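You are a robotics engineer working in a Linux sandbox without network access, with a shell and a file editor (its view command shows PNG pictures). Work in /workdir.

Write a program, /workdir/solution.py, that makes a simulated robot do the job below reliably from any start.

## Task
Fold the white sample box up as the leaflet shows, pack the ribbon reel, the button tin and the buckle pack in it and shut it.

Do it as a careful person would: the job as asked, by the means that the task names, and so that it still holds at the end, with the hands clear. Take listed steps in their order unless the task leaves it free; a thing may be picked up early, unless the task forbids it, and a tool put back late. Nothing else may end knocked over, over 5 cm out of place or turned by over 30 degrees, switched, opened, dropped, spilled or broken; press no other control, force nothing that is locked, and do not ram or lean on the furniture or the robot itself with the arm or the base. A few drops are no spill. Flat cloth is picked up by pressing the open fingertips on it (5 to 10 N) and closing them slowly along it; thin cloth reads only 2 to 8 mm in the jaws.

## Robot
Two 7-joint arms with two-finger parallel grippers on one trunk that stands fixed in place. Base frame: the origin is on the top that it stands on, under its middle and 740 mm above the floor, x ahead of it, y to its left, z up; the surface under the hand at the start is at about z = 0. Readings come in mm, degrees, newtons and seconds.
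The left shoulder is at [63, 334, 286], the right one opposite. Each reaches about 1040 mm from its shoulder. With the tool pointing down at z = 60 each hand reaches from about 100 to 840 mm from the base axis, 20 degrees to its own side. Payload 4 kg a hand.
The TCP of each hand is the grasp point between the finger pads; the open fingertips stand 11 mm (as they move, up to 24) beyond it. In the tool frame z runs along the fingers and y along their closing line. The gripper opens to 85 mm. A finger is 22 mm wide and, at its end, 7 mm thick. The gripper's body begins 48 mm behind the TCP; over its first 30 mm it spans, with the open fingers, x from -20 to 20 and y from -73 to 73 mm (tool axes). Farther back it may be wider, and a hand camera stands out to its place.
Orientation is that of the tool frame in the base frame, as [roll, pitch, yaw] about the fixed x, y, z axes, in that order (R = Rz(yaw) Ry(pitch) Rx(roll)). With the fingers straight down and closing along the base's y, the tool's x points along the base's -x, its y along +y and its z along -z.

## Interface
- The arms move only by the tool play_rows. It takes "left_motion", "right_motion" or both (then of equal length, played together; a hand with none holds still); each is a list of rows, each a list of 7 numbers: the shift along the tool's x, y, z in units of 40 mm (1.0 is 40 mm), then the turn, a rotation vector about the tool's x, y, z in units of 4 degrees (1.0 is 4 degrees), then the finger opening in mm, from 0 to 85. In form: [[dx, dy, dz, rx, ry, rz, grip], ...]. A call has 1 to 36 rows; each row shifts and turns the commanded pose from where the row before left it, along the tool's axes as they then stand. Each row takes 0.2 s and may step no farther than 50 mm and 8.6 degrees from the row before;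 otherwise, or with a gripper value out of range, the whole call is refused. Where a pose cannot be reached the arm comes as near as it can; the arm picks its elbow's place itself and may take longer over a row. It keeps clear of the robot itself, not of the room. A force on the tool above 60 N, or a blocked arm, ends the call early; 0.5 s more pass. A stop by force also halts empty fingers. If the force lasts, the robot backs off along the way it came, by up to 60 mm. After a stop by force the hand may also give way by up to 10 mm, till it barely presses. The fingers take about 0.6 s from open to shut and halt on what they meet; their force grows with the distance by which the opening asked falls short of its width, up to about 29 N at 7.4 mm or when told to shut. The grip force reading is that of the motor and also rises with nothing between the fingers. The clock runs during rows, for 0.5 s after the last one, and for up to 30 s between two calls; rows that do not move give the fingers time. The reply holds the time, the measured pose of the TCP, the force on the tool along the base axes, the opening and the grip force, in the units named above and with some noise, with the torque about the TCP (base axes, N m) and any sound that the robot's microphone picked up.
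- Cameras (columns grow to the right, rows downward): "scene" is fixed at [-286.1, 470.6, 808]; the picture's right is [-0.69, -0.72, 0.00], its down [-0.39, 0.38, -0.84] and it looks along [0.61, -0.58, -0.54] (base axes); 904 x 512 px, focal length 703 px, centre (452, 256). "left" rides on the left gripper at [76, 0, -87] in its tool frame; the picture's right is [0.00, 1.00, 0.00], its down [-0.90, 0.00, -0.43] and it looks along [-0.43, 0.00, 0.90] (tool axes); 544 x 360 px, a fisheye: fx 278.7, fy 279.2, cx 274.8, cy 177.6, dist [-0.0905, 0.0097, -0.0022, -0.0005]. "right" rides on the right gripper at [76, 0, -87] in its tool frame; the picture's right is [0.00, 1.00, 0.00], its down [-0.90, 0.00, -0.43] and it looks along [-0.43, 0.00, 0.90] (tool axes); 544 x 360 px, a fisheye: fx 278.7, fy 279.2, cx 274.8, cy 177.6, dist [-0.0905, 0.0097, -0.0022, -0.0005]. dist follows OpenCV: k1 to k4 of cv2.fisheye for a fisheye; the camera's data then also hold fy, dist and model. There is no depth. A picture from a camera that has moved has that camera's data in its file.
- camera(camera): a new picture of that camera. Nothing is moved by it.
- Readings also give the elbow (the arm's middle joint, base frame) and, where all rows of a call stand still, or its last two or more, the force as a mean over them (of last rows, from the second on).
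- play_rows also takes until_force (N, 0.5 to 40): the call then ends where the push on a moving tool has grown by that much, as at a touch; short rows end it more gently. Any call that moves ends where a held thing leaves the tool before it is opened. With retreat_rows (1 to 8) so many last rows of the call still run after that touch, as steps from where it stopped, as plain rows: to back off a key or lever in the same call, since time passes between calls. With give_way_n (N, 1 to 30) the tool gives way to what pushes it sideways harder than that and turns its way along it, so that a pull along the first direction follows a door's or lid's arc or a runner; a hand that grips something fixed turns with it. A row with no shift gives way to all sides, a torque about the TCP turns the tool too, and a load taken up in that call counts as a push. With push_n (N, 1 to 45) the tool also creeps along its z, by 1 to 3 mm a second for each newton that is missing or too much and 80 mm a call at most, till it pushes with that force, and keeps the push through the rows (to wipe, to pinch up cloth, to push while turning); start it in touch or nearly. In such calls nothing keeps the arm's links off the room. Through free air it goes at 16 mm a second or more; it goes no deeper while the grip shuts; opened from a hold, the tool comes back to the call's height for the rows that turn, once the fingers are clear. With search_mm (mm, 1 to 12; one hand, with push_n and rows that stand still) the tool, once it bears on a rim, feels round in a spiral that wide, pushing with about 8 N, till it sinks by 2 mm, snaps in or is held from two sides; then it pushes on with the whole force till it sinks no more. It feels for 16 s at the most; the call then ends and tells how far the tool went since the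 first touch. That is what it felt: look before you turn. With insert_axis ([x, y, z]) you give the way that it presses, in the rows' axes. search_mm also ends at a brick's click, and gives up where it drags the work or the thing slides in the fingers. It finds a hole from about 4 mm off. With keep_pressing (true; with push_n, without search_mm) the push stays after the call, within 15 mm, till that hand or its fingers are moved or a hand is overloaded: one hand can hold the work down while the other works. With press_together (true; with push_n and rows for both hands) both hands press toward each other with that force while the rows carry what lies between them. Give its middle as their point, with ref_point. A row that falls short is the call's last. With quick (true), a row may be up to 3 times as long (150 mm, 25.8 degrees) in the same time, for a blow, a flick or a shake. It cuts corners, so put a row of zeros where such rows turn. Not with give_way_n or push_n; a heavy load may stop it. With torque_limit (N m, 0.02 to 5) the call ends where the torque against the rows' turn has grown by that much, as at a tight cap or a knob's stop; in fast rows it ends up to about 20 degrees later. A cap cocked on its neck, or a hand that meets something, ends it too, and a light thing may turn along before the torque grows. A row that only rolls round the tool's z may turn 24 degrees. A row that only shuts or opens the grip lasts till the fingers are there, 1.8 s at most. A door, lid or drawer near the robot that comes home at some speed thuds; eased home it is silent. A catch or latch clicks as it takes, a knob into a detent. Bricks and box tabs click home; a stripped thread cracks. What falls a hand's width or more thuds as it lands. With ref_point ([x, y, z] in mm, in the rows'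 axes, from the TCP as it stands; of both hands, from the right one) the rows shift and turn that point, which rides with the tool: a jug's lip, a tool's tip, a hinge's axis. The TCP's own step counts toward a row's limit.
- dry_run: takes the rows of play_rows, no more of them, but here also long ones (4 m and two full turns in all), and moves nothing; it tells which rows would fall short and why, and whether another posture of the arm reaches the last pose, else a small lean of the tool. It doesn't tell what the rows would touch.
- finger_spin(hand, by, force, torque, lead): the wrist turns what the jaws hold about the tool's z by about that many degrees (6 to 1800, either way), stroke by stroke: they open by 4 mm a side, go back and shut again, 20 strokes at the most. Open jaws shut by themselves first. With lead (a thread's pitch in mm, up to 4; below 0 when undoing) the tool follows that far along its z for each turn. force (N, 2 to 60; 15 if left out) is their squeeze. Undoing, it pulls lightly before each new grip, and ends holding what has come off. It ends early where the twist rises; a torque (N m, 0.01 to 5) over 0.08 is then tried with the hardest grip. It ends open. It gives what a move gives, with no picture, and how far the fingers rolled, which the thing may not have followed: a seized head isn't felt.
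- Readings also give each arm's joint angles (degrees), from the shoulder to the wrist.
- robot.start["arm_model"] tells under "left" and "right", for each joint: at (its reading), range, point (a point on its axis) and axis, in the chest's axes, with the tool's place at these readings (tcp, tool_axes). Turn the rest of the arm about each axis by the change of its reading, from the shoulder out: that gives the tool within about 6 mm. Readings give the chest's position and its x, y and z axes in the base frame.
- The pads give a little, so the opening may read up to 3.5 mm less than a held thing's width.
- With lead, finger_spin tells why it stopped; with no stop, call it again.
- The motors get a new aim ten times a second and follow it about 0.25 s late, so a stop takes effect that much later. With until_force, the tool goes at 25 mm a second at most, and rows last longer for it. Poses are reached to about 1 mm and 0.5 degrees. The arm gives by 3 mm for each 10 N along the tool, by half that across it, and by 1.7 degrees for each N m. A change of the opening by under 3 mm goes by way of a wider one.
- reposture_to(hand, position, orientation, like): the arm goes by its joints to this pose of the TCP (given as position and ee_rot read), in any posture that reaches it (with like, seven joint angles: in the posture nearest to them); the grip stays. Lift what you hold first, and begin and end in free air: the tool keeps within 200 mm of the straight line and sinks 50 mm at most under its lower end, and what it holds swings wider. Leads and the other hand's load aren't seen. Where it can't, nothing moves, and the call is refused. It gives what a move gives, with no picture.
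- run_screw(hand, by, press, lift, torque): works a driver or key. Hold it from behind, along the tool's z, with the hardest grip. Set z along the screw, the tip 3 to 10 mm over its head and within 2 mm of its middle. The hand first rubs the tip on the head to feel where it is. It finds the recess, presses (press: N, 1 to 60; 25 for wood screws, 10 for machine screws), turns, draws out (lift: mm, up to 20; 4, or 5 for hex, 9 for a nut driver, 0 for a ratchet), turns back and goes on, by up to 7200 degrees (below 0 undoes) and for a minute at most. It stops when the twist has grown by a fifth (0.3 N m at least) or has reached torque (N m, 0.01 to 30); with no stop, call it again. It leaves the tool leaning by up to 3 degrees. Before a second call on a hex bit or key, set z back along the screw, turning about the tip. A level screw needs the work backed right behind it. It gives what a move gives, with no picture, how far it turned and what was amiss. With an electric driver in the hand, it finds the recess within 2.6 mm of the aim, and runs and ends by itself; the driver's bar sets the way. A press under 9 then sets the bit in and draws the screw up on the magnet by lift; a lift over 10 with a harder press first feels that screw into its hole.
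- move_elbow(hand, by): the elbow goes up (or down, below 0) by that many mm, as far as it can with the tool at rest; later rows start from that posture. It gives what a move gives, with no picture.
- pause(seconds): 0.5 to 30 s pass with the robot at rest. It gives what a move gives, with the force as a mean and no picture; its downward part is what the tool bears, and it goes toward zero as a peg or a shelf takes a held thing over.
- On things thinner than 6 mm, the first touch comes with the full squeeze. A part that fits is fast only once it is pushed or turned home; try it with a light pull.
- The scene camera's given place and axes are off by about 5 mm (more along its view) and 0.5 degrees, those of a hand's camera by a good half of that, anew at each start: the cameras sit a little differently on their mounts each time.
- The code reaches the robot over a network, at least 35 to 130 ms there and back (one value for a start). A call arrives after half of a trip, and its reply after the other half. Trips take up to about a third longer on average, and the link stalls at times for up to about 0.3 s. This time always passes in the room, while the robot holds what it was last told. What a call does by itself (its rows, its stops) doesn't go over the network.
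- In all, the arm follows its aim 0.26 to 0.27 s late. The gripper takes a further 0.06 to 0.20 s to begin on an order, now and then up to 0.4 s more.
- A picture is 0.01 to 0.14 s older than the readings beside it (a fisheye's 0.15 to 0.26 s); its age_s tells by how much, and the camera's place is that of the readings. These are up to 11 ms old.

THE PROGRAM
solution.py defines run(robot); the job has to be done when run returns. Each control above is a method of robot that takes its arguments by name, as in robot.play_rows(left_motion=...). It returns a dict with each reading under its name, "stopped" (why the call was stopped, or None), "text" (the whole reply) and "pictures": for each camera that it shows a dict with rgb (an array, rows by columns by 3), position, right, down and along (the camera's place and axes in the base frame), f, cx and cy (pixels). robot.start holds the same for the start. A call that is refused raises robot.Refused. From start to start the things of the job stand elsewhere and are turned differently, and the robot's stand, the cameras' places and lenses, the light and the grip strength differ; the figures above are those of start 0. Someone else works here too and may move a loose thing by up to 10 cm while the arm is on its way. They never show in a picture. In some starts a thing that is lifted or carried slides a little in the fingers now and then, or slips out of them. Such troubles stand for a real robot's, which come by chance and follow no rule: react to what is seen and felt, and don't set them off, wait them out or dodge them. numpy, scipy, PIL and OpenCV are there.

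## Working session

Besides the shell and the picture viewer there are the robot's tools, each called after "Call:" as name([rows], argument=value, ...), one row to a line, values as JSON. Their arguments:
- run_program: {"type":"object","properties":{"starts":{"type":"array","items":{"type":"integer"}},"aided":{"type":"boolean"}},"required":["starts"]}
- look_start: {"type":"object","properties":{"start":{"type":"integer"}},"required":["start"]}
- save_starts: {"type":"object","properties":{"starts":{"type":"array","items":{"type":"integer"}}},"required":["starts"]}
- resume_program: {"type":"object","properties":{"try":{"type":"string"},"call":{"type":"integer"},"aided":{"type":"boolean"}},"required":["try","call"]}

Start 0 reads:
clock: 0.0
left_position: [541.6, -43.5, 315.6]
left_ee_rot: [180.0, 0.0, -180.0]
left_contact_force: [-0.8, -0.3, -0.4]
left_moment: [-0.02, -0.01, -0.02]
left_finger_gap: 85.2
left_grip_force: 0.2
left_joint angles: [36.0, 45.3, -5.3, 37.0, 3.8, 97.8, 140.7]
left_elbow: [304.5, 159.5, 580.7]
right_position: [421.7, -498.8, 311.0]
right_ee_rot: [-179.9, 0.1, -179.9]
right_contact_force: [-0.6, -1.2, -0.8]
right_moment: [0.0, 0.02, 0.01]
right_finger_gap: 85.2
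right_grip_force: 0.1
right_joint angles: [11.5, 15.6, 48.3, 92.3, -11.8, 77.4, -141.7]
right_elbow: [178.6, -315.8, 690.7]
chest position: [0.1, 0.1, 285.7]
chest axes: [[1.0, 0.0004, 0.0], [-0.0004, 1.0, 0.0], [0.0, 0.0, 1.0]]
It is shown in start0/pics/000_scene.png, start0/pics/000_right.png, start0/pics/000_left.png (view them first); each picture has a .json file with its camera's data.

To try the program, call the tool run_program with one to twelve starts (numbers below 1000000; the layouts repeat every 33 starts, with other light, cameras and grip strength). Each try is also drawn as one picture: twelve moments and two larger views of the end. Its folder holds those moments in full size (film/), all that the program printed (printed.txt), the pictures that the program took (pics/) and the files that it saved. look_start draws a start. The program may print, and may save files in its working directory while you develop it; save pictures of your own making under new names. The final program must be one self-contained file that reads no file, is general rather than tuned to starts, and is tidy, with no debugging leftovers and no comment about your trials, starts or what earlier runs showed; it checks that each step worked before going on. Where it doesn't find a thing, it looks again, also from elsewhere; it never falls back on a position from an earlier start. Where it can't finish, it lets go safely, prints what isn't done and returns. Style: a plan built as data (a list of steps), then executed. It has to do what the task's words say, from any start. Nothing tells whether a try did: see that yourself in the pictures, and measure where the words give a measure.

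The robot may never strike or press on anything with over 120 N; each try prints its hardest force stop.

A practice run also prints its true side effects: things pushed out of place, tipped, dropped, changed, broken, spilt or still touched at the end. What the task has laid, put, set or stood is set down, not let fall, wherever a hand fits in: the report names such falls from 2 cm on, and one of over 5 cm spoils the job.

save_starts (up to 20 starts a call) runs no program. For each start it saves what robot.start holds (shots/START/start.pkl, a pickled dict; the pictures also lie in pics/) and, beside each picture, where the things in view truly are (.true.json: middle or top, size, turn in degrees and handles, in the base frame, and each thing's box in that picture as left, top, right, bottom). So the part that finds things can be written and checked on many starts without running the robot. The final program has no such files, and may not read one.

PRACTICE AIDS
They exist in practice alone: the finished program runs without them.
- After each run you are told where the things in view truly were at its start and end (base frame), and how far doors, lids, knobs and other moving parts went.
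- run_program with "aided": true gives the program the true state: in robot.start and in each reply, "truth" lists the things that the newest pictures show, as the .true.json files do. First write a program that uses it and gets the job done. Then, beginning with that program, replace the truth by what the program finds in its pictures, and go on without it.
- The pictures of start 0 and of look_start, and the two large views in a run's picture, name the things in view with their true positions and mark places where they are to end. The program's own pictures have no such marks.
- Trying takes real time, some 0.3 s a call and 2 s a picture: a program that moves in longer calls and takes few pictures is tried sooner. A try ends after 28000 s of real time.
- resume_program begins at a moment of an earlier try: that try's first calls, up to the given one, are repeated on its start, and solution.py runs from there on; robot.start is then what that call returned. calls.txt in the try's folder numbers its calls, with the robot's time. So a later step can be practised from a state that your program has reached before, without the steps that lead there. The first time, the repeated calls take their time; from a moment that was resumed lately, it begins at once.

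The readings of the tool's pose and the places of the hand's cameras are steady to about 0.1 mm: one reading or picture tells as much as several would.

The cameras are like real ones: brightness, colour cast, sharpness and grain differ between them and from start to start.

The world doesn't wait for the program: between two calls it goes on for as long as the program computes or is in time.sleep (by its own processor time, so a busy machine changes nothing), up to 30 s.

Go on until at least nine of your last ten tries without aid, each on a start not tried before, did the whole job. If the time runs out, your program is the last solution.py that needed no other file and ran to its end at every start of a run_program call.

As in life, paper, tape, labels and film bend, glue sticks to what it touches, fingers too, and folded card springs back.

```bash
cd /workdir; ls -laR . | head -50; cat start0/pics/*.json; nproc; free -g
```

```text
.:
total 16
drwxr-xr-x  4 agent agent 4096 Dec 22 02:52 .
drwxr-xr-x 22 root  root  4096 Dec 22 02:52 ..
drwxr-xr-x  2 agent agent 4096 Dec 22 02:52 pics
drwxr-xr-x  3 agent agent 4096 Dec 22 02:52 start0

./pics:
total 8
drwxr-xr-x 2 agent agent 4096 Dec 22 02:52 .
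drwxr-xr-x 4 agent agent 4096 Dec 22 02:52 ..

./start0:
total 12
drwxr-xr-x 3 agent agent 4096 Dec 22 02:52 .
drwxr-xr-x 4 agent agent 4096 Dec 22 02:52 ..
drwxr-xr-x 2 agent agent 4096 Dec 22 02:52 pics

./start0/pics:
total 1180
drwxr-xr-x 2 agent agent   4096 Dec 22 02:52 .
drwxr-xr-x 3 agent agent   4096 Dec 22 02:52 ..
-rw-r--r-- 1 agent agent    272 Jan  1  1970 000_left.json
-rw-r--r-- 1 agent agent 272066 Jan  1  1970 000_left.png
-rw-r--r-- 1 agent agent    272 Jan  1  1970 000_right.json
-rw-r--r-- 1 agent agent 281174 Jan  1  1970 000_right.png
-rw-r--r-- 1 agent agent    197 Jan  1  1970 000_scene.json
-rw-r--r-- 1 agent agent 629094 Jan  1  1970 000_scene.png
{"position": [465.0, -43.3, 400.2], "right": [-0.0003, 1.0, -0.0012], "down": [0.9025, 0.0008, 0.4307], "along": [0.4307, -0.0009, -0.9025], "f": 278.7, "cx": 274.8, "cy": 177.6, "fy": 279.2, "dist": [-0.0905, 0.0097, -0.0022, -0.0005], "model": "fisheye", "age_s": 0.205}{"position": [345.6, -500.0, 397.5], "right": [-0.001, 1.0, -0.0017], "down": [0.9021, 0.0016, 0.4317], "along": [0.4317, -0.0011, -0.9021], "f": 278.7, "cx": 274.8, "cy": 177.6, "fy": 279.2, "dist": [-0.0905, 0.0097, -0.0022, -0.0005], "model": "fisheye", "age_s": 0.186}{"position": [-286.1, 470.6, 808.0], "right": [-0.6924, -0.7215, 0.0], "down": [-0.3918, 0.3761, -0.8397], "along": [0.6058, -0.5814, -0.5431], "f": 703.4, "cx": 452.0, "cy": 256.0, "age_s": 0.108}2
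               total        used        free      shared  buff/cache   available
Mem:               3           0           3           0           0           3
Swap:              0           0           0
```

View /workdir/start0/pics/000_scene.png

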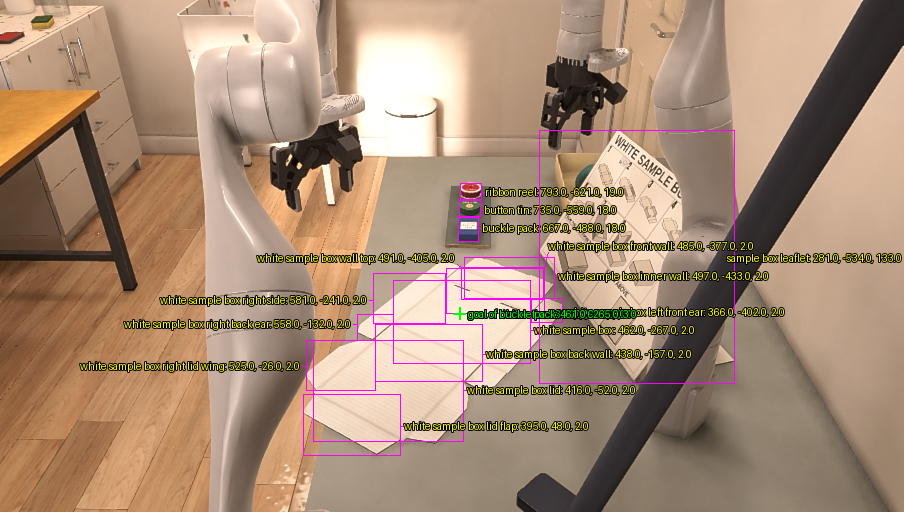

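View /workdir/start0/pics/000_left.png

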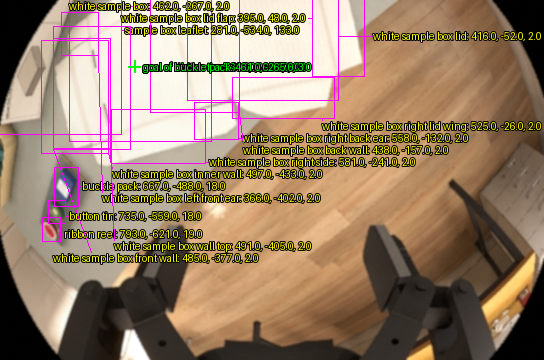

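View /workdir/start0/pics/000_right.png

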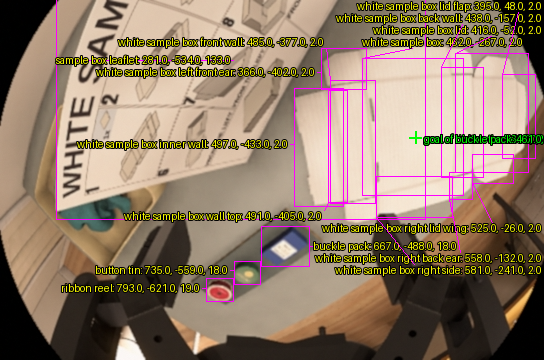

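Call:
save_starts(starts=[0,1,2,3,4,5,6,7,8,9,10,11,12,13,14,15,16,17,18,19])

```text
shots/0: start.pkl, pics/000_scene.true.json, pics/000_right.true.json, pics/000_left.true.json
shots/1: start.pkl, pics/000_scene.true.json, pics/000_right.true.json, pics/000_left.true.json
shots/2: start.pkl, pics/000_scene.true.json, pics/000_right.true.json, pics/000_left.true.json
shots/3: start.pkl, pics/000_scene.true.json, pics/000_right.true.json, pics/000_left.true.json
shots/4: start.pkl, pics/000_scene.true.json, pics/000_right.true.json, pics/000_left.true.json
shots/5: start.pkl, pics/000_scene.true.json, pics/000_right.true.json, pics/000_left.true.json
shots/6: start.pkl, pics/000_scene.true.json, pics/000_right.true.json, pics/000_left.true.json
shots/7: start.pkl, pics/000_scene.true.json, pics/000_right.true.json, pics/000_left.true.json
start 8: the simulator could not run this start; take another
shots/9: start.pkl, pics/000_scene.true.json, pics/000_right.true.json, pics/000_left.true.json
shots/10: start.pkl, pics/000_scene.true.json, pics/000_right.true.json, pics/000_left.true.json
shots/11: start.pkl, pics/000_scene.true.json, pics/000_right.true.json, pics/000_left.true.json
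shots/12: start.pkl, pics/000_scene.true.json, pics/000_right.true.json, pics/000_left.true.json
shots/13: start.pkl, pics/000_scene.true.json, pics/000_right.true.json, pics/000_left.true.json
shots/14: start.pkl, pics/000_scene.true.json, pics/000_right.true.json, pics/000_left.true.json
shots/15: start.pkl, pics/000_scene.true.json, pics/000_right.true.json, pics/000_left.true.json
shots/16: start.pkl, pics/000_scene.true.json, pics/000_right.true.json, pics/000_left.true.json
shots/17: start.pkl, pics/000_scene.true.json, pics/000_right.true.json, pics/000_left.true.json
shots/18: start.pkl, pics/000_scene.true.json, pics/000_right.true.json, pics/000_left.true.json
shots/19: start.pkl, pics/000_scene.true.json, pics/000_right.true.json, pics/000_left.true.json
```

```bash
cd /workdir; ls -laR shots/0; cat shots/0/pics/000_scene.true.json; python3 -c "
import pickle
d=pickle.load(open('shots/0/start.pkl','rb'))
for k,v in d.items():
    if k=='pictures':
        for c,p in v.items():
            print(c,{a:(b if a!='rgb' else b.shape) for a,b in p.items()})
    else: print(k,v)
"; python3 --version; pip list 2>/dev/null
```

```text
shots/0:
total 2524
drwxr-xr-x  3 agent agent    4096 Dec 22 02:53 .
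drwxr-xr-x 21 agent agent    4096 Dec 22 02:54 ..
drwxr-xr-x  2 agent agent    4096 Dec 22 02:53 pics
-rw-r--r--  1 agent agent 2568425 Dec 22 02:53 start.pkl

shots/0/pics:
total 1132
drwxr-xr-x 2 agent agent   4096 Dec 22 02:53 .
drwxr-xr-x 3 agent agent   4096 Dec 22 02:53 ..
-rw-r--r-- 1 agent agent    272 Jan  1  1970 000_left.json
-rw-r--r-- 1 agent agent 242892 Jan  1  1970 000_left.png
-rw-r--r-- 1 agent agent   3297 Jan  1  1970 000_left.true.json
-rw-r--r-- 1 agent agent    272 Jan  1  1970 000_right.json
-rw-r--r-- 1 agent agent 255316 Jan  1  1970 000_right.png
-rw-r--r-- 1 agent agent   3307 Jan  1  1970 000_right.true.json
-rw-r--r-- 1 agent agent    197 Jan  1  1970 000_scene.json
-rw-r--r-- 1 agent agent 619020 Jan  1  1970 000_scene.png
-rw-r--r-- 1 agent agent   3317 Jan  1  1970 000_scene.true.json
{"time_s": 0.0, "things": [{"name": "white sample box", "centre": [462.0, -267.0, 2.0], "size": [193.0, 173.0, 3.0], "yaw": 12.0, "tilt": 0, "foot_top_z": [0.0, 3.0], "box": [393, 280, 530, 363]}, {"name": "ribbon reel", "centre": [793.0, -621.0, 19.0], "size": [52.0, 52.0, 19.0], "yaw": 44.0, "tilt": 0, "foot_top_z": [9.0, 28.0], "box": [460, 183, 481, 199]}, {"name": "white sample box inside", "top": [461.0, -265.0, 3.0], "size": [166.0, 136.0], "yaw": 12.0}, {"name": "button tin", "centre": [735.0, -559.0, 18.0], "size": [50.0, 50.0, 18.0], "yaw": 44.0, "tilt": 0, "foot_top_z": [9.0, 27.0], "box": [459, 200, 480, 216]}, {"name": "buckle pack", "centre": [667.0, -488.0, 18.0], "size": [42.0, 75.0, 18.0], "yaw": 44.0, "tilt": 0, "foot_top_z": [9.0, 27.0], "box": [458, 217, 478, 241]}, {"name": "sample box leaflet", "centre": [281.0, -534.0, 133.0], "size": [420.0, 193.0, 265.0], "yaw": 152.0, "tilt": 0, "foot_top_z": [0.0, 265.0], "box": [539, 130, 734, 383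]}, {"name": "white sample box right lid wing", "centre": [525.0, -26.0, 2.0], "handles": [[537.0, -11.0, 2.0]], "moves": "turns", "axis": [0.21, -0.98, 0.0], "pivot": [506.0, -33.0, 2.0], "now": 0.0, "shut_open": [90.0, 0.0], "box": [306, 340, 375, 390]}, {"name": "white sample box inner wall", "centre": [497.0, -433.0, 2.0], "handles": [[500.0, -449.0, 2.0]], "moves": "turns", "axis": [-0.98, -0.21, 0.0], "pivot": [492.0, -408.0, 2.0], "now": -0.0, "shut_open": [90.0, 0.0], "box": [464, 257, 554, 298]}, {"name": "white sample box right back ear", "centre": [558.0, -132.0, 2.0], "handles": [[549.0, -112.0, 2.0]], "moves": "turns", "axis": [0.98, 0.21, 0.0], "pivot": [564.0, -160.0, 2.0], "now": 0.0, "shut_open": [90.0, 0.0], "box": [357, 314, 393, 340]}, {"name": "white sample box left front ear", "centre": [366.0, -402.0, 2.0], "handles": [[380.0, -422.0, 2.0]], "moves": "turns", "axis": [-0.98, -0.21, 0.0], "pivot": [359.0, -374.0, 2.0], "now": -0.0, "shut_open": [90.0, 0.0], "box": [531, 298, 562, 322]}, {"name": "white sample box wall top", "centre": [491.0, -405.0, 2.0], "moves": "turns", "axis": [-0.98, -0.21, 0.0], "pivot": [490.0, -401.0, 2.0], "now": -0.0, "shut_open": [90.0, 0.0], "box": [461, 267, 543, 299]}, {"name": "white sample box lid", "centre": [416.0, -52.0, 2.0], "moves": "turns", "axis": [0.98, 0.21, 0.0], "pivot": [433.0, -132.0, 2.0], "now": -0.0, "shut_open": [90.0, 0.0], "box": [313, 340, 463, 441]}, {"name": "white sample box front wall", "centre": [485.0, -377.0, 2.0], "moves": "turns", "axis": [-0.98, -0.21, 0.0], "pivot": [480.0, -352.0, 2.0], "now": -0.0, "shut_open": [90.0, 0.0], "box": [446, 268, 544, 313]}, {"name": "white sample box back wall", "centre": [438.0, -157.0, 2.0], "moves": "turns", "axis": [0.98, 0.21, 0.0], "pivot": [444.0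, -182.0, 2.0], "now": -0.0, "shut_open": [90.0, 0.0], "box": [375, 324, 482, 381]}, {"name": "white sample box lid flap", "centre": [395.0, 48.0, 2.0], "handles": [[392.0, 61.0, 2.0]], "moves": "turns", "axis": [0.98, 0.21, 0.0], "pivot": [399.0, 27.0, 2.0], "now": 0.0, "shut_open": [90.0, 0.0], "box": [303, 394, 400, 455]}, {"name": "white sample box right side", "centre": [581.0, -241.0, 2.0], "moves": "turns", "axis": [0.21, -0.98, 0.0], "pivot": [556.0, -247.0, 2.0], "now": 0.0, "shut_open": [90.0, 0.0], "box": [373, 273, 445, 323]}]}stopped None
text clock: 0.0
left_position: [541.6, -43.5, 315.6]
left_ee_rot: [180.0, 0.0, -180.0]
left_contact_force: [-0.8, -0.3, -0.4]
left_moment: [-0.02, -0.01, -0.02]
left_finger_gap: 85.2
left_grip_force: 0.2
left_joint angles: [36.0, 45.3, -5.3, 37.0, 3.8, 97.8, 140.7]
left_elbow: [304.5, 159.5, 580.7]
right_position: [421.7, -498.8, 311.0]
right_ee_rot: [-179.9, 0.1, -179.9]
right_contact_force: [-0.6, -1.2, -0.8]
right_moment: [0.0, 0.02, 0.01]
right_finger_gap: 85.2
right_grip_force: 0.1
right_joint angles: [11.5, 15.6, 48.3, 92.3, -11.8, 77.4, -141.7]
right_elbow: [178.6, -315.8, 690.7]
chest position: [0.1, 0.1, 285.7]
chest axes: [[1.0, 0.0004, 0.0], [-0.0004, 1.0, 0.0], [0.0, 0.0, 1.0]]
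clock 0.0
left_position [541.6, -43.5, 315.6]
left_ee_rot [180.0, 0.0, -180.0]
left_contact_force [-0.8, -0.3, -0.4]
left_moment [-0.02, -0.01, -0.02]
left_finger_gap 85.2
left_grip_force 0.2
left_joint angles [36.0, 45.3, -5.3, 37.0, 3.8, 97.8, 140.7]
left_elbow [304.5, 159.5, 580.7]
right_position [421.7, -498.8, 311.0]
right_ee_rot [-179.9, 0.1, -179.9]
right_contact_force [-0.6, -1.2, -0.8]
right_moment [0.0, 0.02, 0.01]
right_finger_gap 85.2
right_grip_force 0.1
right_joint angles [11.5, 15.6, 48.3, 92.3, -11.8, 77.4, -141.7]
right_elbow [178.6, -315.8, 690.7]
chest position [0.1, 0.1, 285.7]
chest axes [[1.0, 0.0004, 0.0], [-0.0004, 1.0, 0.0], [0.0, 0.0, 1.0]]
scene {'position': array([-286.1,  470.6,  808. ]), 'right': array([-0.6924, -0.7215,  0.    ]), 'down': array([-0.3918,  0.3761, -0.8397]), 'along': array([ 0.6058, -0.5814, -0.5431]), 'f': 703.4, 'cx': 452.0, 'cy': 256.0, 'age_s': 0.108, 'rgb': (512, 904, 3)}
right {'position': array([ 345.6, -500. ,  397.5]), 'right': array([-0.001 ,  1.    , -0.0017]), 'down': array([0.9021, 0.0016, 0.4317]), 'along': array([ 0.4317, -0.0011, -0.9021]), 'f': 278.7, 'cx': 274.8, 'cy': 177.6, 'fy': 279.2, 'dist': array([-0.0905,  0.0097, -0.0022, -0.0005]), 'model': 'fisheye', 'age_s': 0.186, 'rgb': (360, 544, 3)}
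left {'position': array([465. , -43.3, 400.2]), 'right': array([-3.0e-04,  1.0e+00, -1.2e-03]), 'down': array([9.025e-01, 8.000e-04, 4.307e-01]), 'along': array([ 4.307e-01, -9.000e-04, -9.025e-01]), 'f': 278.7, 'cx': 274.8, 'cy': 177.6, 'fy': 279.2, 'dist': array([-0.0905,  0.0097, -0.0022, -0.0005]), 'model': 'fisheye', 'age_s': 0.205, 'rgb': (360, 544, 3)}
arm_model {'left': {'at': [36.05, 45.33, -5.31, 37.0, 3.8, 97.77, 140.71], 'range': [[-175.0, 175.0], [-126.0, 126.0], [-175.0, 175.0], [2.0, 145.0], [-175.0, 175.0], [-117.0, 117.0], [-175.0, 175.0]], 'point': [[60.0, 330.0, -128.3], [63.2, 334.3, 0.0], [187.9, 251.5, 147.9], [304.8, 158.5, 296.3], [460.6, 22.9, 324.9], [541.7, -43.7, 339.2], [541.6, -43.8, 171.7]], 'axis': [[0.0, 0.0, -1.0], [0.5885, 0.8085, 0.0], [0.575, -0.4185, 0.703], [0.6385, 0.7668, -0.0658], [0.7671, -0.6271, 0.1353], [0.633, 0.7742, -0.0001], [0.0, -0.0001, -1.0]], 'slides': [False, False, False, False, False, False, False], 'tcp': [541.6, -43.8, 29.7], 'tool_axes': [[-1.0, -0.0004, 0.0], [-0.0004, 1.0, -0.0001], [0.0, -0.0001, -1.0]]}, 'right': {'at': [11.53, 15.55, 48.28, 92.25, -11.83, 77.43, -141.69], 'range': [[-175.0, 175.0], [-126.0, 126.0], [-175.0, 175.0], [2.0, 145.0], [-175.0, 175.0], [-117.0, 117.0], [-175.0, 175.0]], 'point': [[60.0, -330.0, -128.3], [61.1, -335.3, 0.0], [117.6, -330.2, 202.7], [176.5, -313.9, 404.1], [339.9, -434.9, 357.8], [421.2, -498.8, 334.9], [421.6, -498.8, 167.4]], 'axis': [[0.0, 0.0, 1.0], [-0.1999, 0.9798, 0.0], [-0.2627, -0.0536, -0.9634], [0.5715, 0.7958, -0.2002], [-0.7665, 0.6048, 0.2162], [0.6194, 0.7851, 0.0], [-0.0012, 0.001, 1.0]], 'slides': [False, False, False, False, False, False, False], 'tcp': [421.7, -499.0, 25.4], 'tool_axes': [[-1.0, -0.0007, -0.0012], [-0.0007, 1.0, -0.001], [0.0012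, -0.001, -1.0]]}}
Python 3.13.15
```

```bash
cd /workdir; python3 -c "
import cv2, numpy, scipy, PIL
print(cv2.__version__, numpy.__version__, scipy.__version__, PIL.__version__)
import json,glob,os
for s in sorted(int(x) for x in os.listdir('shots')):
    T={}
    for c in ['scene','left','right']:
        for t in json.load(open(f'shots/{s}/pics/000_{c}.true.json'))['things']:
            T[t['name']]=t
    print('---',s)
    for n,t in T.items():
        if 'size' in t: print('   ',n,t.get('centre',t.get('top')),t['size'],t['yaw'])
"; python3 -c "import matplotlib" ; python3 -c "import mujoco"; which gcc g++
```

```text
4.12.0 2.3.5 1.16.1 12.3.0
--- 0
    white sample box [462.0, -267.0, 2.0] [193.0, 173.0, 3.0] 12.0
    ribbon reel [793.0, -621.0, 19.0] [52.0, 52.0, 19.0] 44.0
    white sample box inside [461.0, -265.0, 3.0] [166.0, 136.0] 12.0
    button tin [735.0, -559.0, 18.0] [50.0, 50.0, 18.0] 44.0
    buckle pack [667.0, -488.0, 18.0] [42.0, 75.0, 18.0] 44.0
    sample box leaflet [281.0, -534.0, 133.0] [420.0, 193.0, 265.0] 152.0
--- 1
    white sample box [501.0, -284.0, 2.0] [193.0, 173.0, 3.0] 76.0
    ribbon reel [707.0, -631.0, 19.0] [52.0, 52.0, 19.0] -23.0
    white sample box inside [499.0, -284.0, 3.0] [166.0, 136.0] 76.0
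    button tin [740.0, -553.0, 18.0] [50.0, 50.0, 18.0] -23.0
    buckle pack [779.0, -462.0, 18.0] [42.0, 75.0, 18.0] -23.0
    sample box leaflet [270.0, -575.0, 133.0] [420.0, 193.0, 265.0] 139.0
    sample basket [552.0, -862.0, 30.0] [270.0, 250.0, 60.0] 135.0
--- 2
    white sample box [184.0, 99.0, 2.0] [193.0, 173.0, 3.0] -10.0
    ribbon reel [252.0, -173.0, 19.0] [52.0, 52.0, 19.0] 81.0
    white sample box inside [184.0, 101.0, 3.0] [166.0, 136.0] -10.0
    button tin [168.0, -160.0, 18.0] [50.0, 50.0, 18.0] 81.0
    buckle pack [72.0, -145.0, 18.0] [42.0, 75.0, 18.0] 81.0
--- 3
    white sample box [295.0, 423.0, 2.0] [193.0, 173.0, 3.0] 140.0
    ribbon reel [529.0, 639.0, 19.0] [52.0, 52.0, 19.0] -120.0
    white sample box inside [294.0, 422.0, 3.0] [166.0, 136.0] 140.0
    button tin [602.0, 596.0, 18.0] [50.0, 50.0, 18.0] -120.0
    buckle pack [686.0, 546.0, 18.0] [42.0, 75.0, 18.0] -120.0
    sample box leaflet [533.0, 176.0, 133.0] [420.0, 193.0, 265.0] -138.0
--- 4
    white sample box [331.0, 439.0, 2.0] [193.0, 173.0, 3.0] 144.0
    ribbon reel [553.0, 717.0, 19.0] [52.0, 52.0, 19.0] -131.0
    white sample box inside [330.0, 438.0, 3.0] [166.0, 136.0] 144.0
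    button tin [618.0, 661.0, 18.0] [50.0, 50.0, 18.0] -131.0
    buckle pack [692.0, 597.0, 18.0] [42.0, 75.0, 18.0] -131.0
    sample box leaflet [545.0, 176.0, 133.0] [420.0, 193.0, 265.0] -145.0
    trimmings board [625.0, 655.0, 5.0] [100.0, 280.0, 9.0] -131.0
--- 5
    white sample box [321.0, 434.0, 2.0] [193.0, 173.0, 3.0] 105.0
    ribbon reel [478.0, 697.0, 19.0] [52.0, 52.0, 19.0] -135.0
    white sample box inside [319.0, 434.0, 3.0] [166.0, 136.0] 105.0
    button tin [538.0, 637.0, 18.0] [50.0, 50.0, 18.0] -135.0
    buckle pack [607.0, 568.0, 18.0] [42.0, 75.0, 18.0] -135.0
    sample box leaflet [553.0, 112.0, 133.0] [420.0, 193.0, 265.0] -121.0
    trimmings board [545.0, 630.0, 5.0] [100.0, 280.0, 9.0] -135.0
--- 6
    white sample box [327.0, 454.0, 2.0] [193.0, 173.0, 3.0] 103.0
    ribbon reel [534.0, 698.0, 19.0] [52.0, 52.0, 19.0] -124.0
    white sample box inside [326.0, 454.0, 3.0] [166.0, 136.0] 103.0
    button tin [604.0, 650.0, 18.0] [50.0, 50.0, 18.0] -124.0
    buckle pack [685.0, 595.0, 18.0] [42.0, 75.0, 18.0] -124.0
    sample box leaflet [531.0, 201.0, 133.0] [420.0, 193.0, 265.0] -137.0
--- 7
    white sample box [299.0, 420.0, 2.0] [193.0, 173.0, 3.0] 130.0
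    ribbon reel [701.0, 564.0, 19.0] [52.0, 52.0, 19.0] 29.0
    white sample box inside [298.0, 419.0, 3.0] [166.0, 136.0] 130.0
    button tin [659.0, 639.0, 18.0] [50.0, 50.0, 18.0] 29.0
    buckle pack [612.0, 724.0, 18.0] [42.0, 75.0, 18.0] 29.0
    sample box leaflet [549.0, 117.0, 133.0] [420.0, 193.0, 265.0] -123.0
--- 9
    white sample box [162.0, -147.0, 2.0] [193.0, 173.0, 3.0] -165.0
    ribbon reel [256.0, 179.0, 19.0] [52.0, 52.0, 19.0] 105.0
    white sample box inside [163.0, -149.0, 3.0] [166.0, 136.0] -165.0
    button tin [174.0, 157.0, 18.0] [50.0, 50.0, 18.0] 105.0
    buckle pack [79.0, 131.0, 18.0] [42.0, 75.0, 18.0] 105.0
    sample box leaflet [522.0, -162.0, 133.0] [420.0, 193.0, 265.0] -110.0
    sample basket [520.0, 300.0, 30.0] [270.0, 250.0, 60.0] -90.0
    trimmings board [164.0, 154.0, 5.0] [100.0, 280.0, 9.0] 105.0
--- 10
    white sample box [124.0, 124.0, 2.0] [193.0, 173.0, 3.0] 118.0
    ribbon reel [327.0, 296.0, 19.0] [52.0, 52.0, 19.0] 23.0
    white sample box inside [122.0, 124.0, 3.0] [166.0, 136.0] 118.0
    button tin [294.0, 375.0, 18.0] [50.0, 50.0, 18.0] 23.0
    buckle pack [255.0, 465.0, 18.0] [42.0, 75.0, 18.0] 23.0
    sample box leaflet [380.0, -97.0, 133.0] [420.0, 193.0, 265.0] -147.0
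    trimmings board [290.0, 384.0, 5.0] [100.0, 280.0, 9.0] 23.0
--- 11
    white sample box [168.0, 135.0, 2.0] [193.0, 173.0, 3.0] 9.0
    ribbon reel [266.0, -120.0, 19.0] [52.0, 52.0, 19.0] 114.0
    white sample box inside [168.0, 137.0, 3.0] [166.0, 136.0] 9.0
    button tin [188.0, -155.0, 18.0] [50.0, 50.0, 18.0] 114.0
    buckle pack [99.0, -195.0, 18.0] [42.0, 75.0, 18.0] 114.0
    trimmings board [179.0, -159.0, 5.0] [100.0, 280.0, 9.0] 114.0
--- 12
    white sample box [374.0, 369.0, 2.0] [193.0, 173.0, 3.0] 115.0
    ribbon reel [599.0, 705.0, 19.0] [52.0, 52.0, 19.0] -127.0
    white sample box inside [373.0, 368.0, 3.0] [166.0, 136.0] 115.0
    button tin [667.0, 654.0, 18.0] [50.0, 50.0, 18.0] -127.0
    buckle pack [746.0, 596.0, 18.0] [42.0, 75.0, 18.0] -127.0
    sample box leaflet [607.0, 181.0, 133.0] [420.0, 193.0, 265.0] -121.0
--- 13
    white sample box [216.0, 144.0, 2.0] [193.0, 173.0, 3.0] 11.0
    ribbon reel [237.0, -158.0, 19.0] [52.0, 52.0, 19.0] 86.0
    white sample box inside [216.0, 145.0, 3.0] [166.0, 136.0] 11.0
    button tin [152.0, -152.0, 18.0] [50.0, 50.0, 18.0] 86.0
    buckle pack [55.0, -145.0, 18.0] [42.0, 75.0, 18.0] 86.0
    trimmings board [142.0, -151.0, 5.0] [100.0, 280.0, 9.0] 86.0
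--- 14
    white sample box [40.0, -162.0, 2.0] [193.0, 173.0, 3.0] 5.0
    ribbon reel [202.0, -506.0, 19.0] [52.0, 52.0, 19.0] 158.0
    white sample box inside [40.0, -161.0, 3.0] [166.0, 136.0] 5.0
    button tin [170.0, -585.0, 18.0] [50.0, 50.0, 18.0] 158.0
    buckle pack [133.0, -676.0, 18.0] [42.0, 75.0, 18.0] 158.0
    trimmings board [166.0, -594.0, 5.0] [100.0, 280.0, 9.0] 158.0
--- 15
    white sample box [342.0, 368.0, 2.0] [193.0, 173.0, 3.0] 135.0
    ribbon reel [604.0, 579.0, 19.0] [52.0, 52.0, 19.0] 21.0
    white sample box inside [341.0, 367.0, 3.0] [166.0, 136.0] 135.0
    button tin [574.0, 658.0, 18.0] [50.0, 50.0, 18.0] 21.0
    buckle pack [539.0, 750.0, 18.0] [42.0, 75.0, 18.0] 21.0
    sample box leaflet [543.0, 127.0, 133.0] [420.0, 193.0, 265.0] -119.0
    trimmings board [570.0, 668.0, 5.0] [100.0, 280.0, 9.0] 21.0
--- 16
    white sample box [106.0, 166.0, 2.0] [193.0, 173.0, 3.0] -10.0
    ribbon reel [234.0, -118.0, 19.0] [52.0, 52.0, 19.0] 99.0
    white sample box inside [106.0, 167.0, 3.0] [166.0, 136.0] -10.0
    button tin [150.0, -132.0, 18.0] [50.0, 50.0, 18.0] 99.0
    buckle pack [53.0, -147.0, 18.0] [42.0, 75.0, 18.0] 99.0
    trimmings board [140.0, -133.0, 5.0] [100.0, 280.0, 9.0] 99.0
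--- 17
    white sample box [267.0, -305.0, 2.0] [193.0, 173.0, 3.0] 11.0
    ribbon reel [283.0, -792.0, 19.0] [52.0, 52.0, 19.0] 32.0
    white sample box inside [266.0, -304.0, 3.0] [166.0, 136.0] 11.0
    button tin [238.0, -720.0, 18.0] [50.0, 50.0, 18.0] 32.0
    buckle pack [186.0, -637.0, 18.0] [42.0, 75.0, 18.0] 32.0
    sample basket [-120.0, -800.0, 30.0] [270.0, 250.0, 60.0] 90.0
    trimmings board [232.0, -712.0, 5.0] [100.0, 280.0, 9.0] 32.0
--- 18
    white sample box [198.0, -115.0, 2.0] [193.0, 173.0, 3.0] -179.0
    ribbon reel [88.0, 169.0, 19.0] [52.0, 52.0, 19.0] -100.0
    white sample box inside [198.0, -117.0, 3.0] [166.0, 136.0] -179.0
    button tin [172.0, 155.0, 18.0] [50.0, 50.0, 18.0] -100.0
    buckle pack [268.0, 138.0, 18.0] [42.0, 75.0, 18.0] -100.0
    sample box leaflet [472.0, -141.0, 133.0] [420.0, 193.0, 265.0] -97.0
    sample basket [520.0, 300.0, 30.0] [270.0, 250.0, 60.0] -90.0
--- 19
    white sample box [265.0, 145.0, 2.0] [193.0, 173.0, 3.0] -5.0
    ribbon reel [53.0, -144.0, 19.0] [52.0, 52.0, 19.0] -110.0
    white sample box inside [265.0, 146.0, 3.0] [166.0, 136.0] -5.0
    button tin [133.0, -173.0, 18.0] [50.0, 50.0, 18.0] -110.0
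    buckle pack [225.0, -206.0, 18.0] [42.0, 75.0, 18.0] -110.0Traceback (most recent call last):
  File "<string>", line 1, in <module>
    import matplotlib
ModuleNotFoundError: No module named 'matplotlib'
which: no gcc in (/usr/local/sbin:/usr/local/bin:/usr/sbin:/usr/bin:/sbin:/bin)
which: no g++ in (/usr/local/sbin:/usr/local/bin:/usr/sbin:/usr/bin:/sbin:/bin)
```

```bash
cd /workdir; python3 -c "
import cv2, numpy as np, os
S=sorted(int(x) for x in os.listdir('shots'))
ims=[cv2.putText(cv2.resize(cv2.imread(f'shots/{s}/pics/000_scene.png'),(602,341),interpolation=cv2.INTER_AREA),str(s),(10,30),0,1,(0,0,255),2) for s in S]
for k in range(2):
    a=ims[k*9:k*9+9]
    cv2.imwrite(f'pics/sheet{k}.png',np.vstack([np.hstack(a[i*3:i*3+3]) for i in range(3)]))
"
```

```text
(no output)
```

View /workdir/pics/sheet0.png

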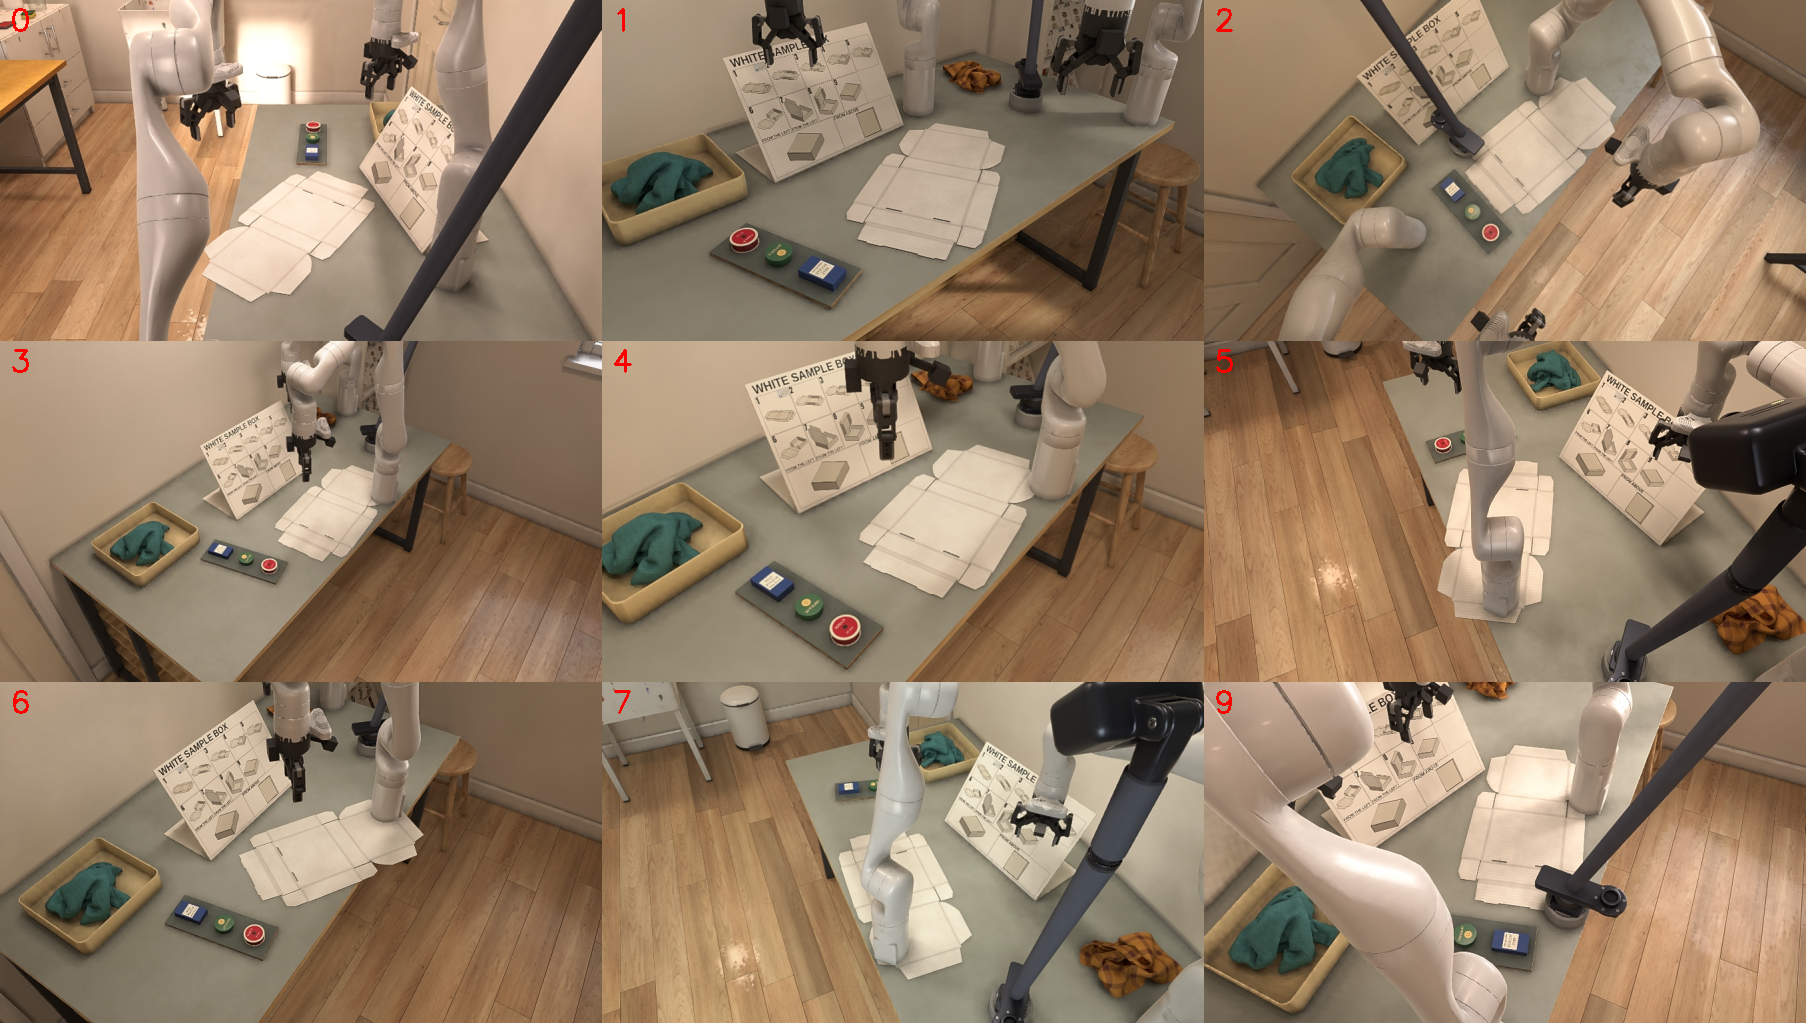

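View /workdir/pics/sheet1.png

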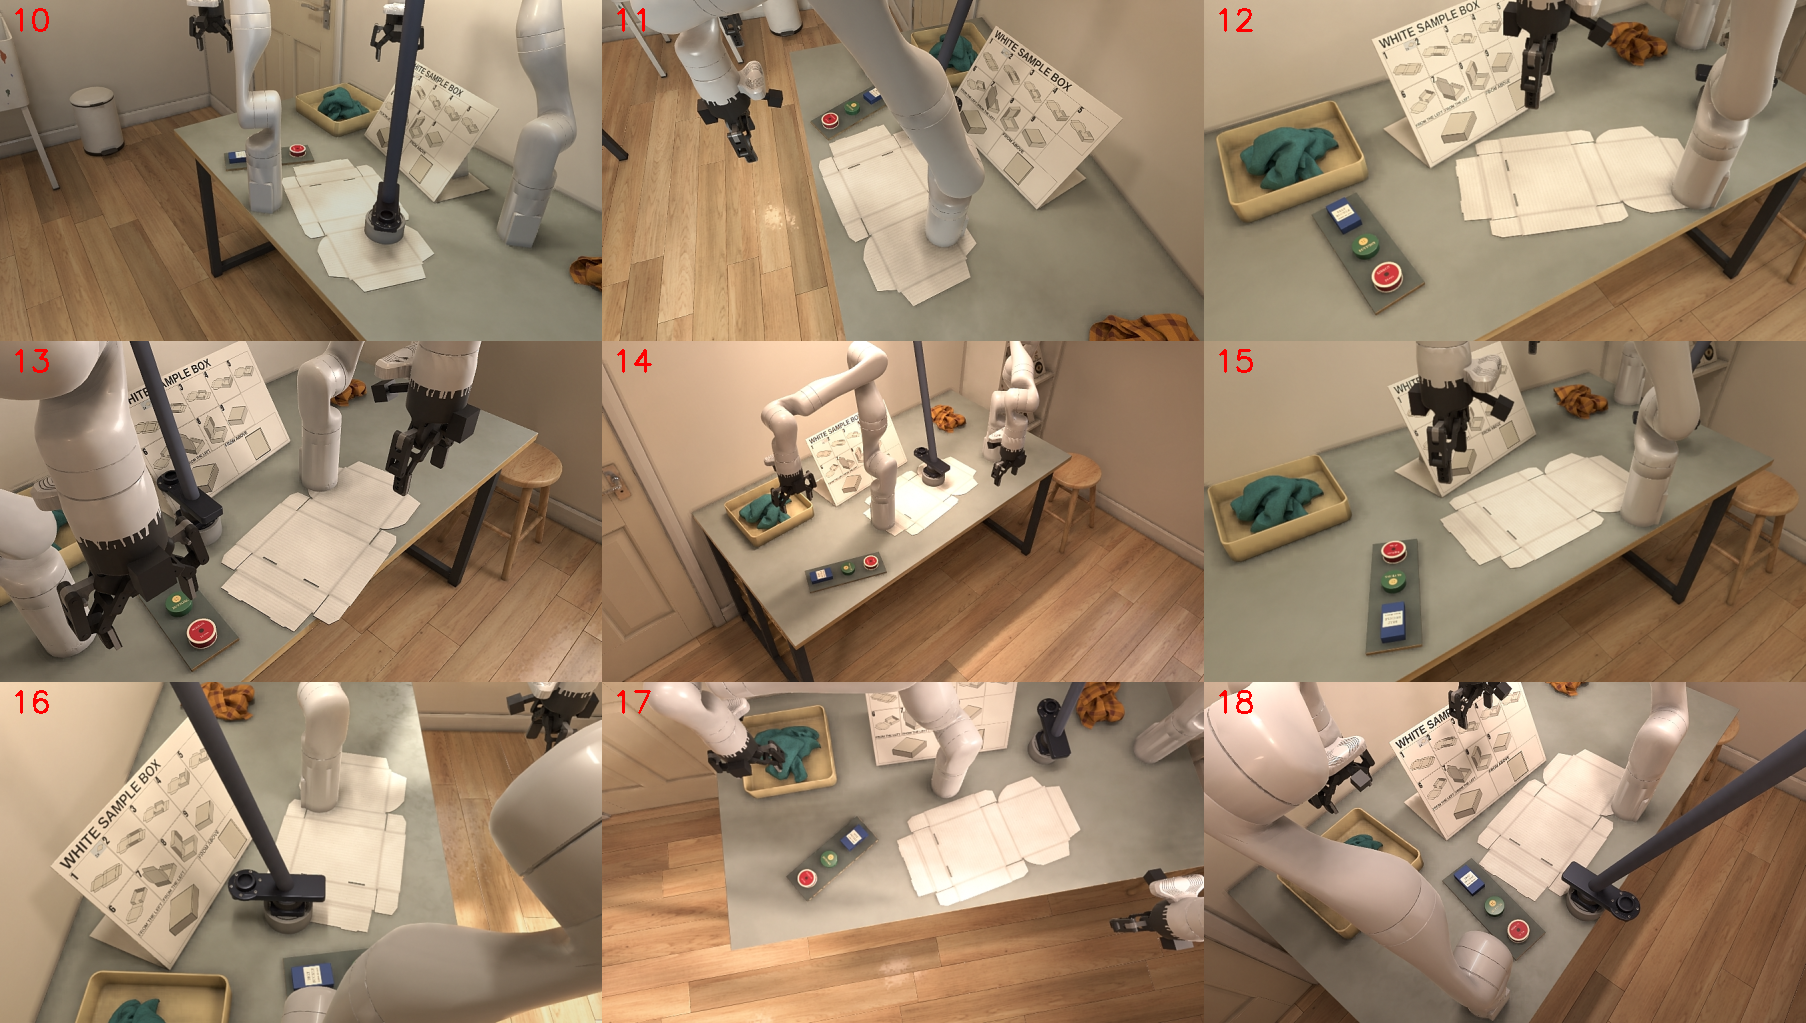

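Call:
save_starts(starts=[20,21,22,23,24,25,26,27,28,29,30,31,32,33,34,35,36,41])

```text
shots/20: start.pkl, pics/000_scene.true.json, pics/000_right.true.json, pics/000_left.true.json
shots/21: start.pkl, pics/000_scene.true.json, pics/000_right.true.json, pics/000_left.true.json
shots/22: start.pkl, pics/000_scene.true.json, pics/000_right.true.json, pics/000_left.true.json
shots/23: start.pkl, pics/000_scene.true.json, pics/000_right.true.json, pics/000_left.true.json
shots/24: start.pkl, pics/000_scene.true.json, pics/000_right.true.json, pics/000_left.true.json
shots/25: start.pkl, pics/000_scene.true.json, pics/000_right.true.json, pics/000_left.true.json
shots/26: start.pkl, pics/000_scene.true.json, pics/000_right.true.json, pics/000_left.true.json
shots/27: start.pkl, pics/000_scene.true.json, pics/000_right.true.json, pics/000_left.true.json
shots/28: start.pkl, pics/000_scene.true.json, pics/000_right.true.json, pics/000_left.true.json
shots/29: start.pkl, pics/000_scene.true.json, pics/000_right.true.json, pics/000_left.true.json
shots/30: start.pkl, pics/000_scene.true.json, pics/000_right.true.json, pics/000_left.true.json
shots/31: start.pkl, pics/000_scene.true.json, pics/000_right.true.json, pics/000_left.true.json
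shots/32: start.pkl, pics/000_scene.true.json, pics/000_right.true.json, pics/000_left.true.json
shots/33: start.pkl, pics/000_scene.true.json, pics/000_right.true.json, pics/000_left.true.json
shots/34: start.pkl, pics/000_scene.true.json, pics/000_right.true.json, pics/000_left.true.json
shots/35: start.pkl, pics/000_scene.true.json, pics/000_right.true.json, pics/000_left.true.json
shots/36: start.pkl, pics/000_scene.true.json, pics/000_right.true.json, pics/000_left.true.json
shots/41: start.pkl, pics/000_scene.true.json, pics/000_right.true.json, pics/000_left.true.json
```

```bash
cd /workdir; python3 -c "
import cv2
im=cv2.imread('shots/1/pics/000_scene.png')[20:290,170:480]
cv2.imwrite('pics/leaf1.png',cv2.resize(im,None,fx=4,fy=4,interpolation=cv2.INTER_CUBIC))
"
```

```text
(no output)
```

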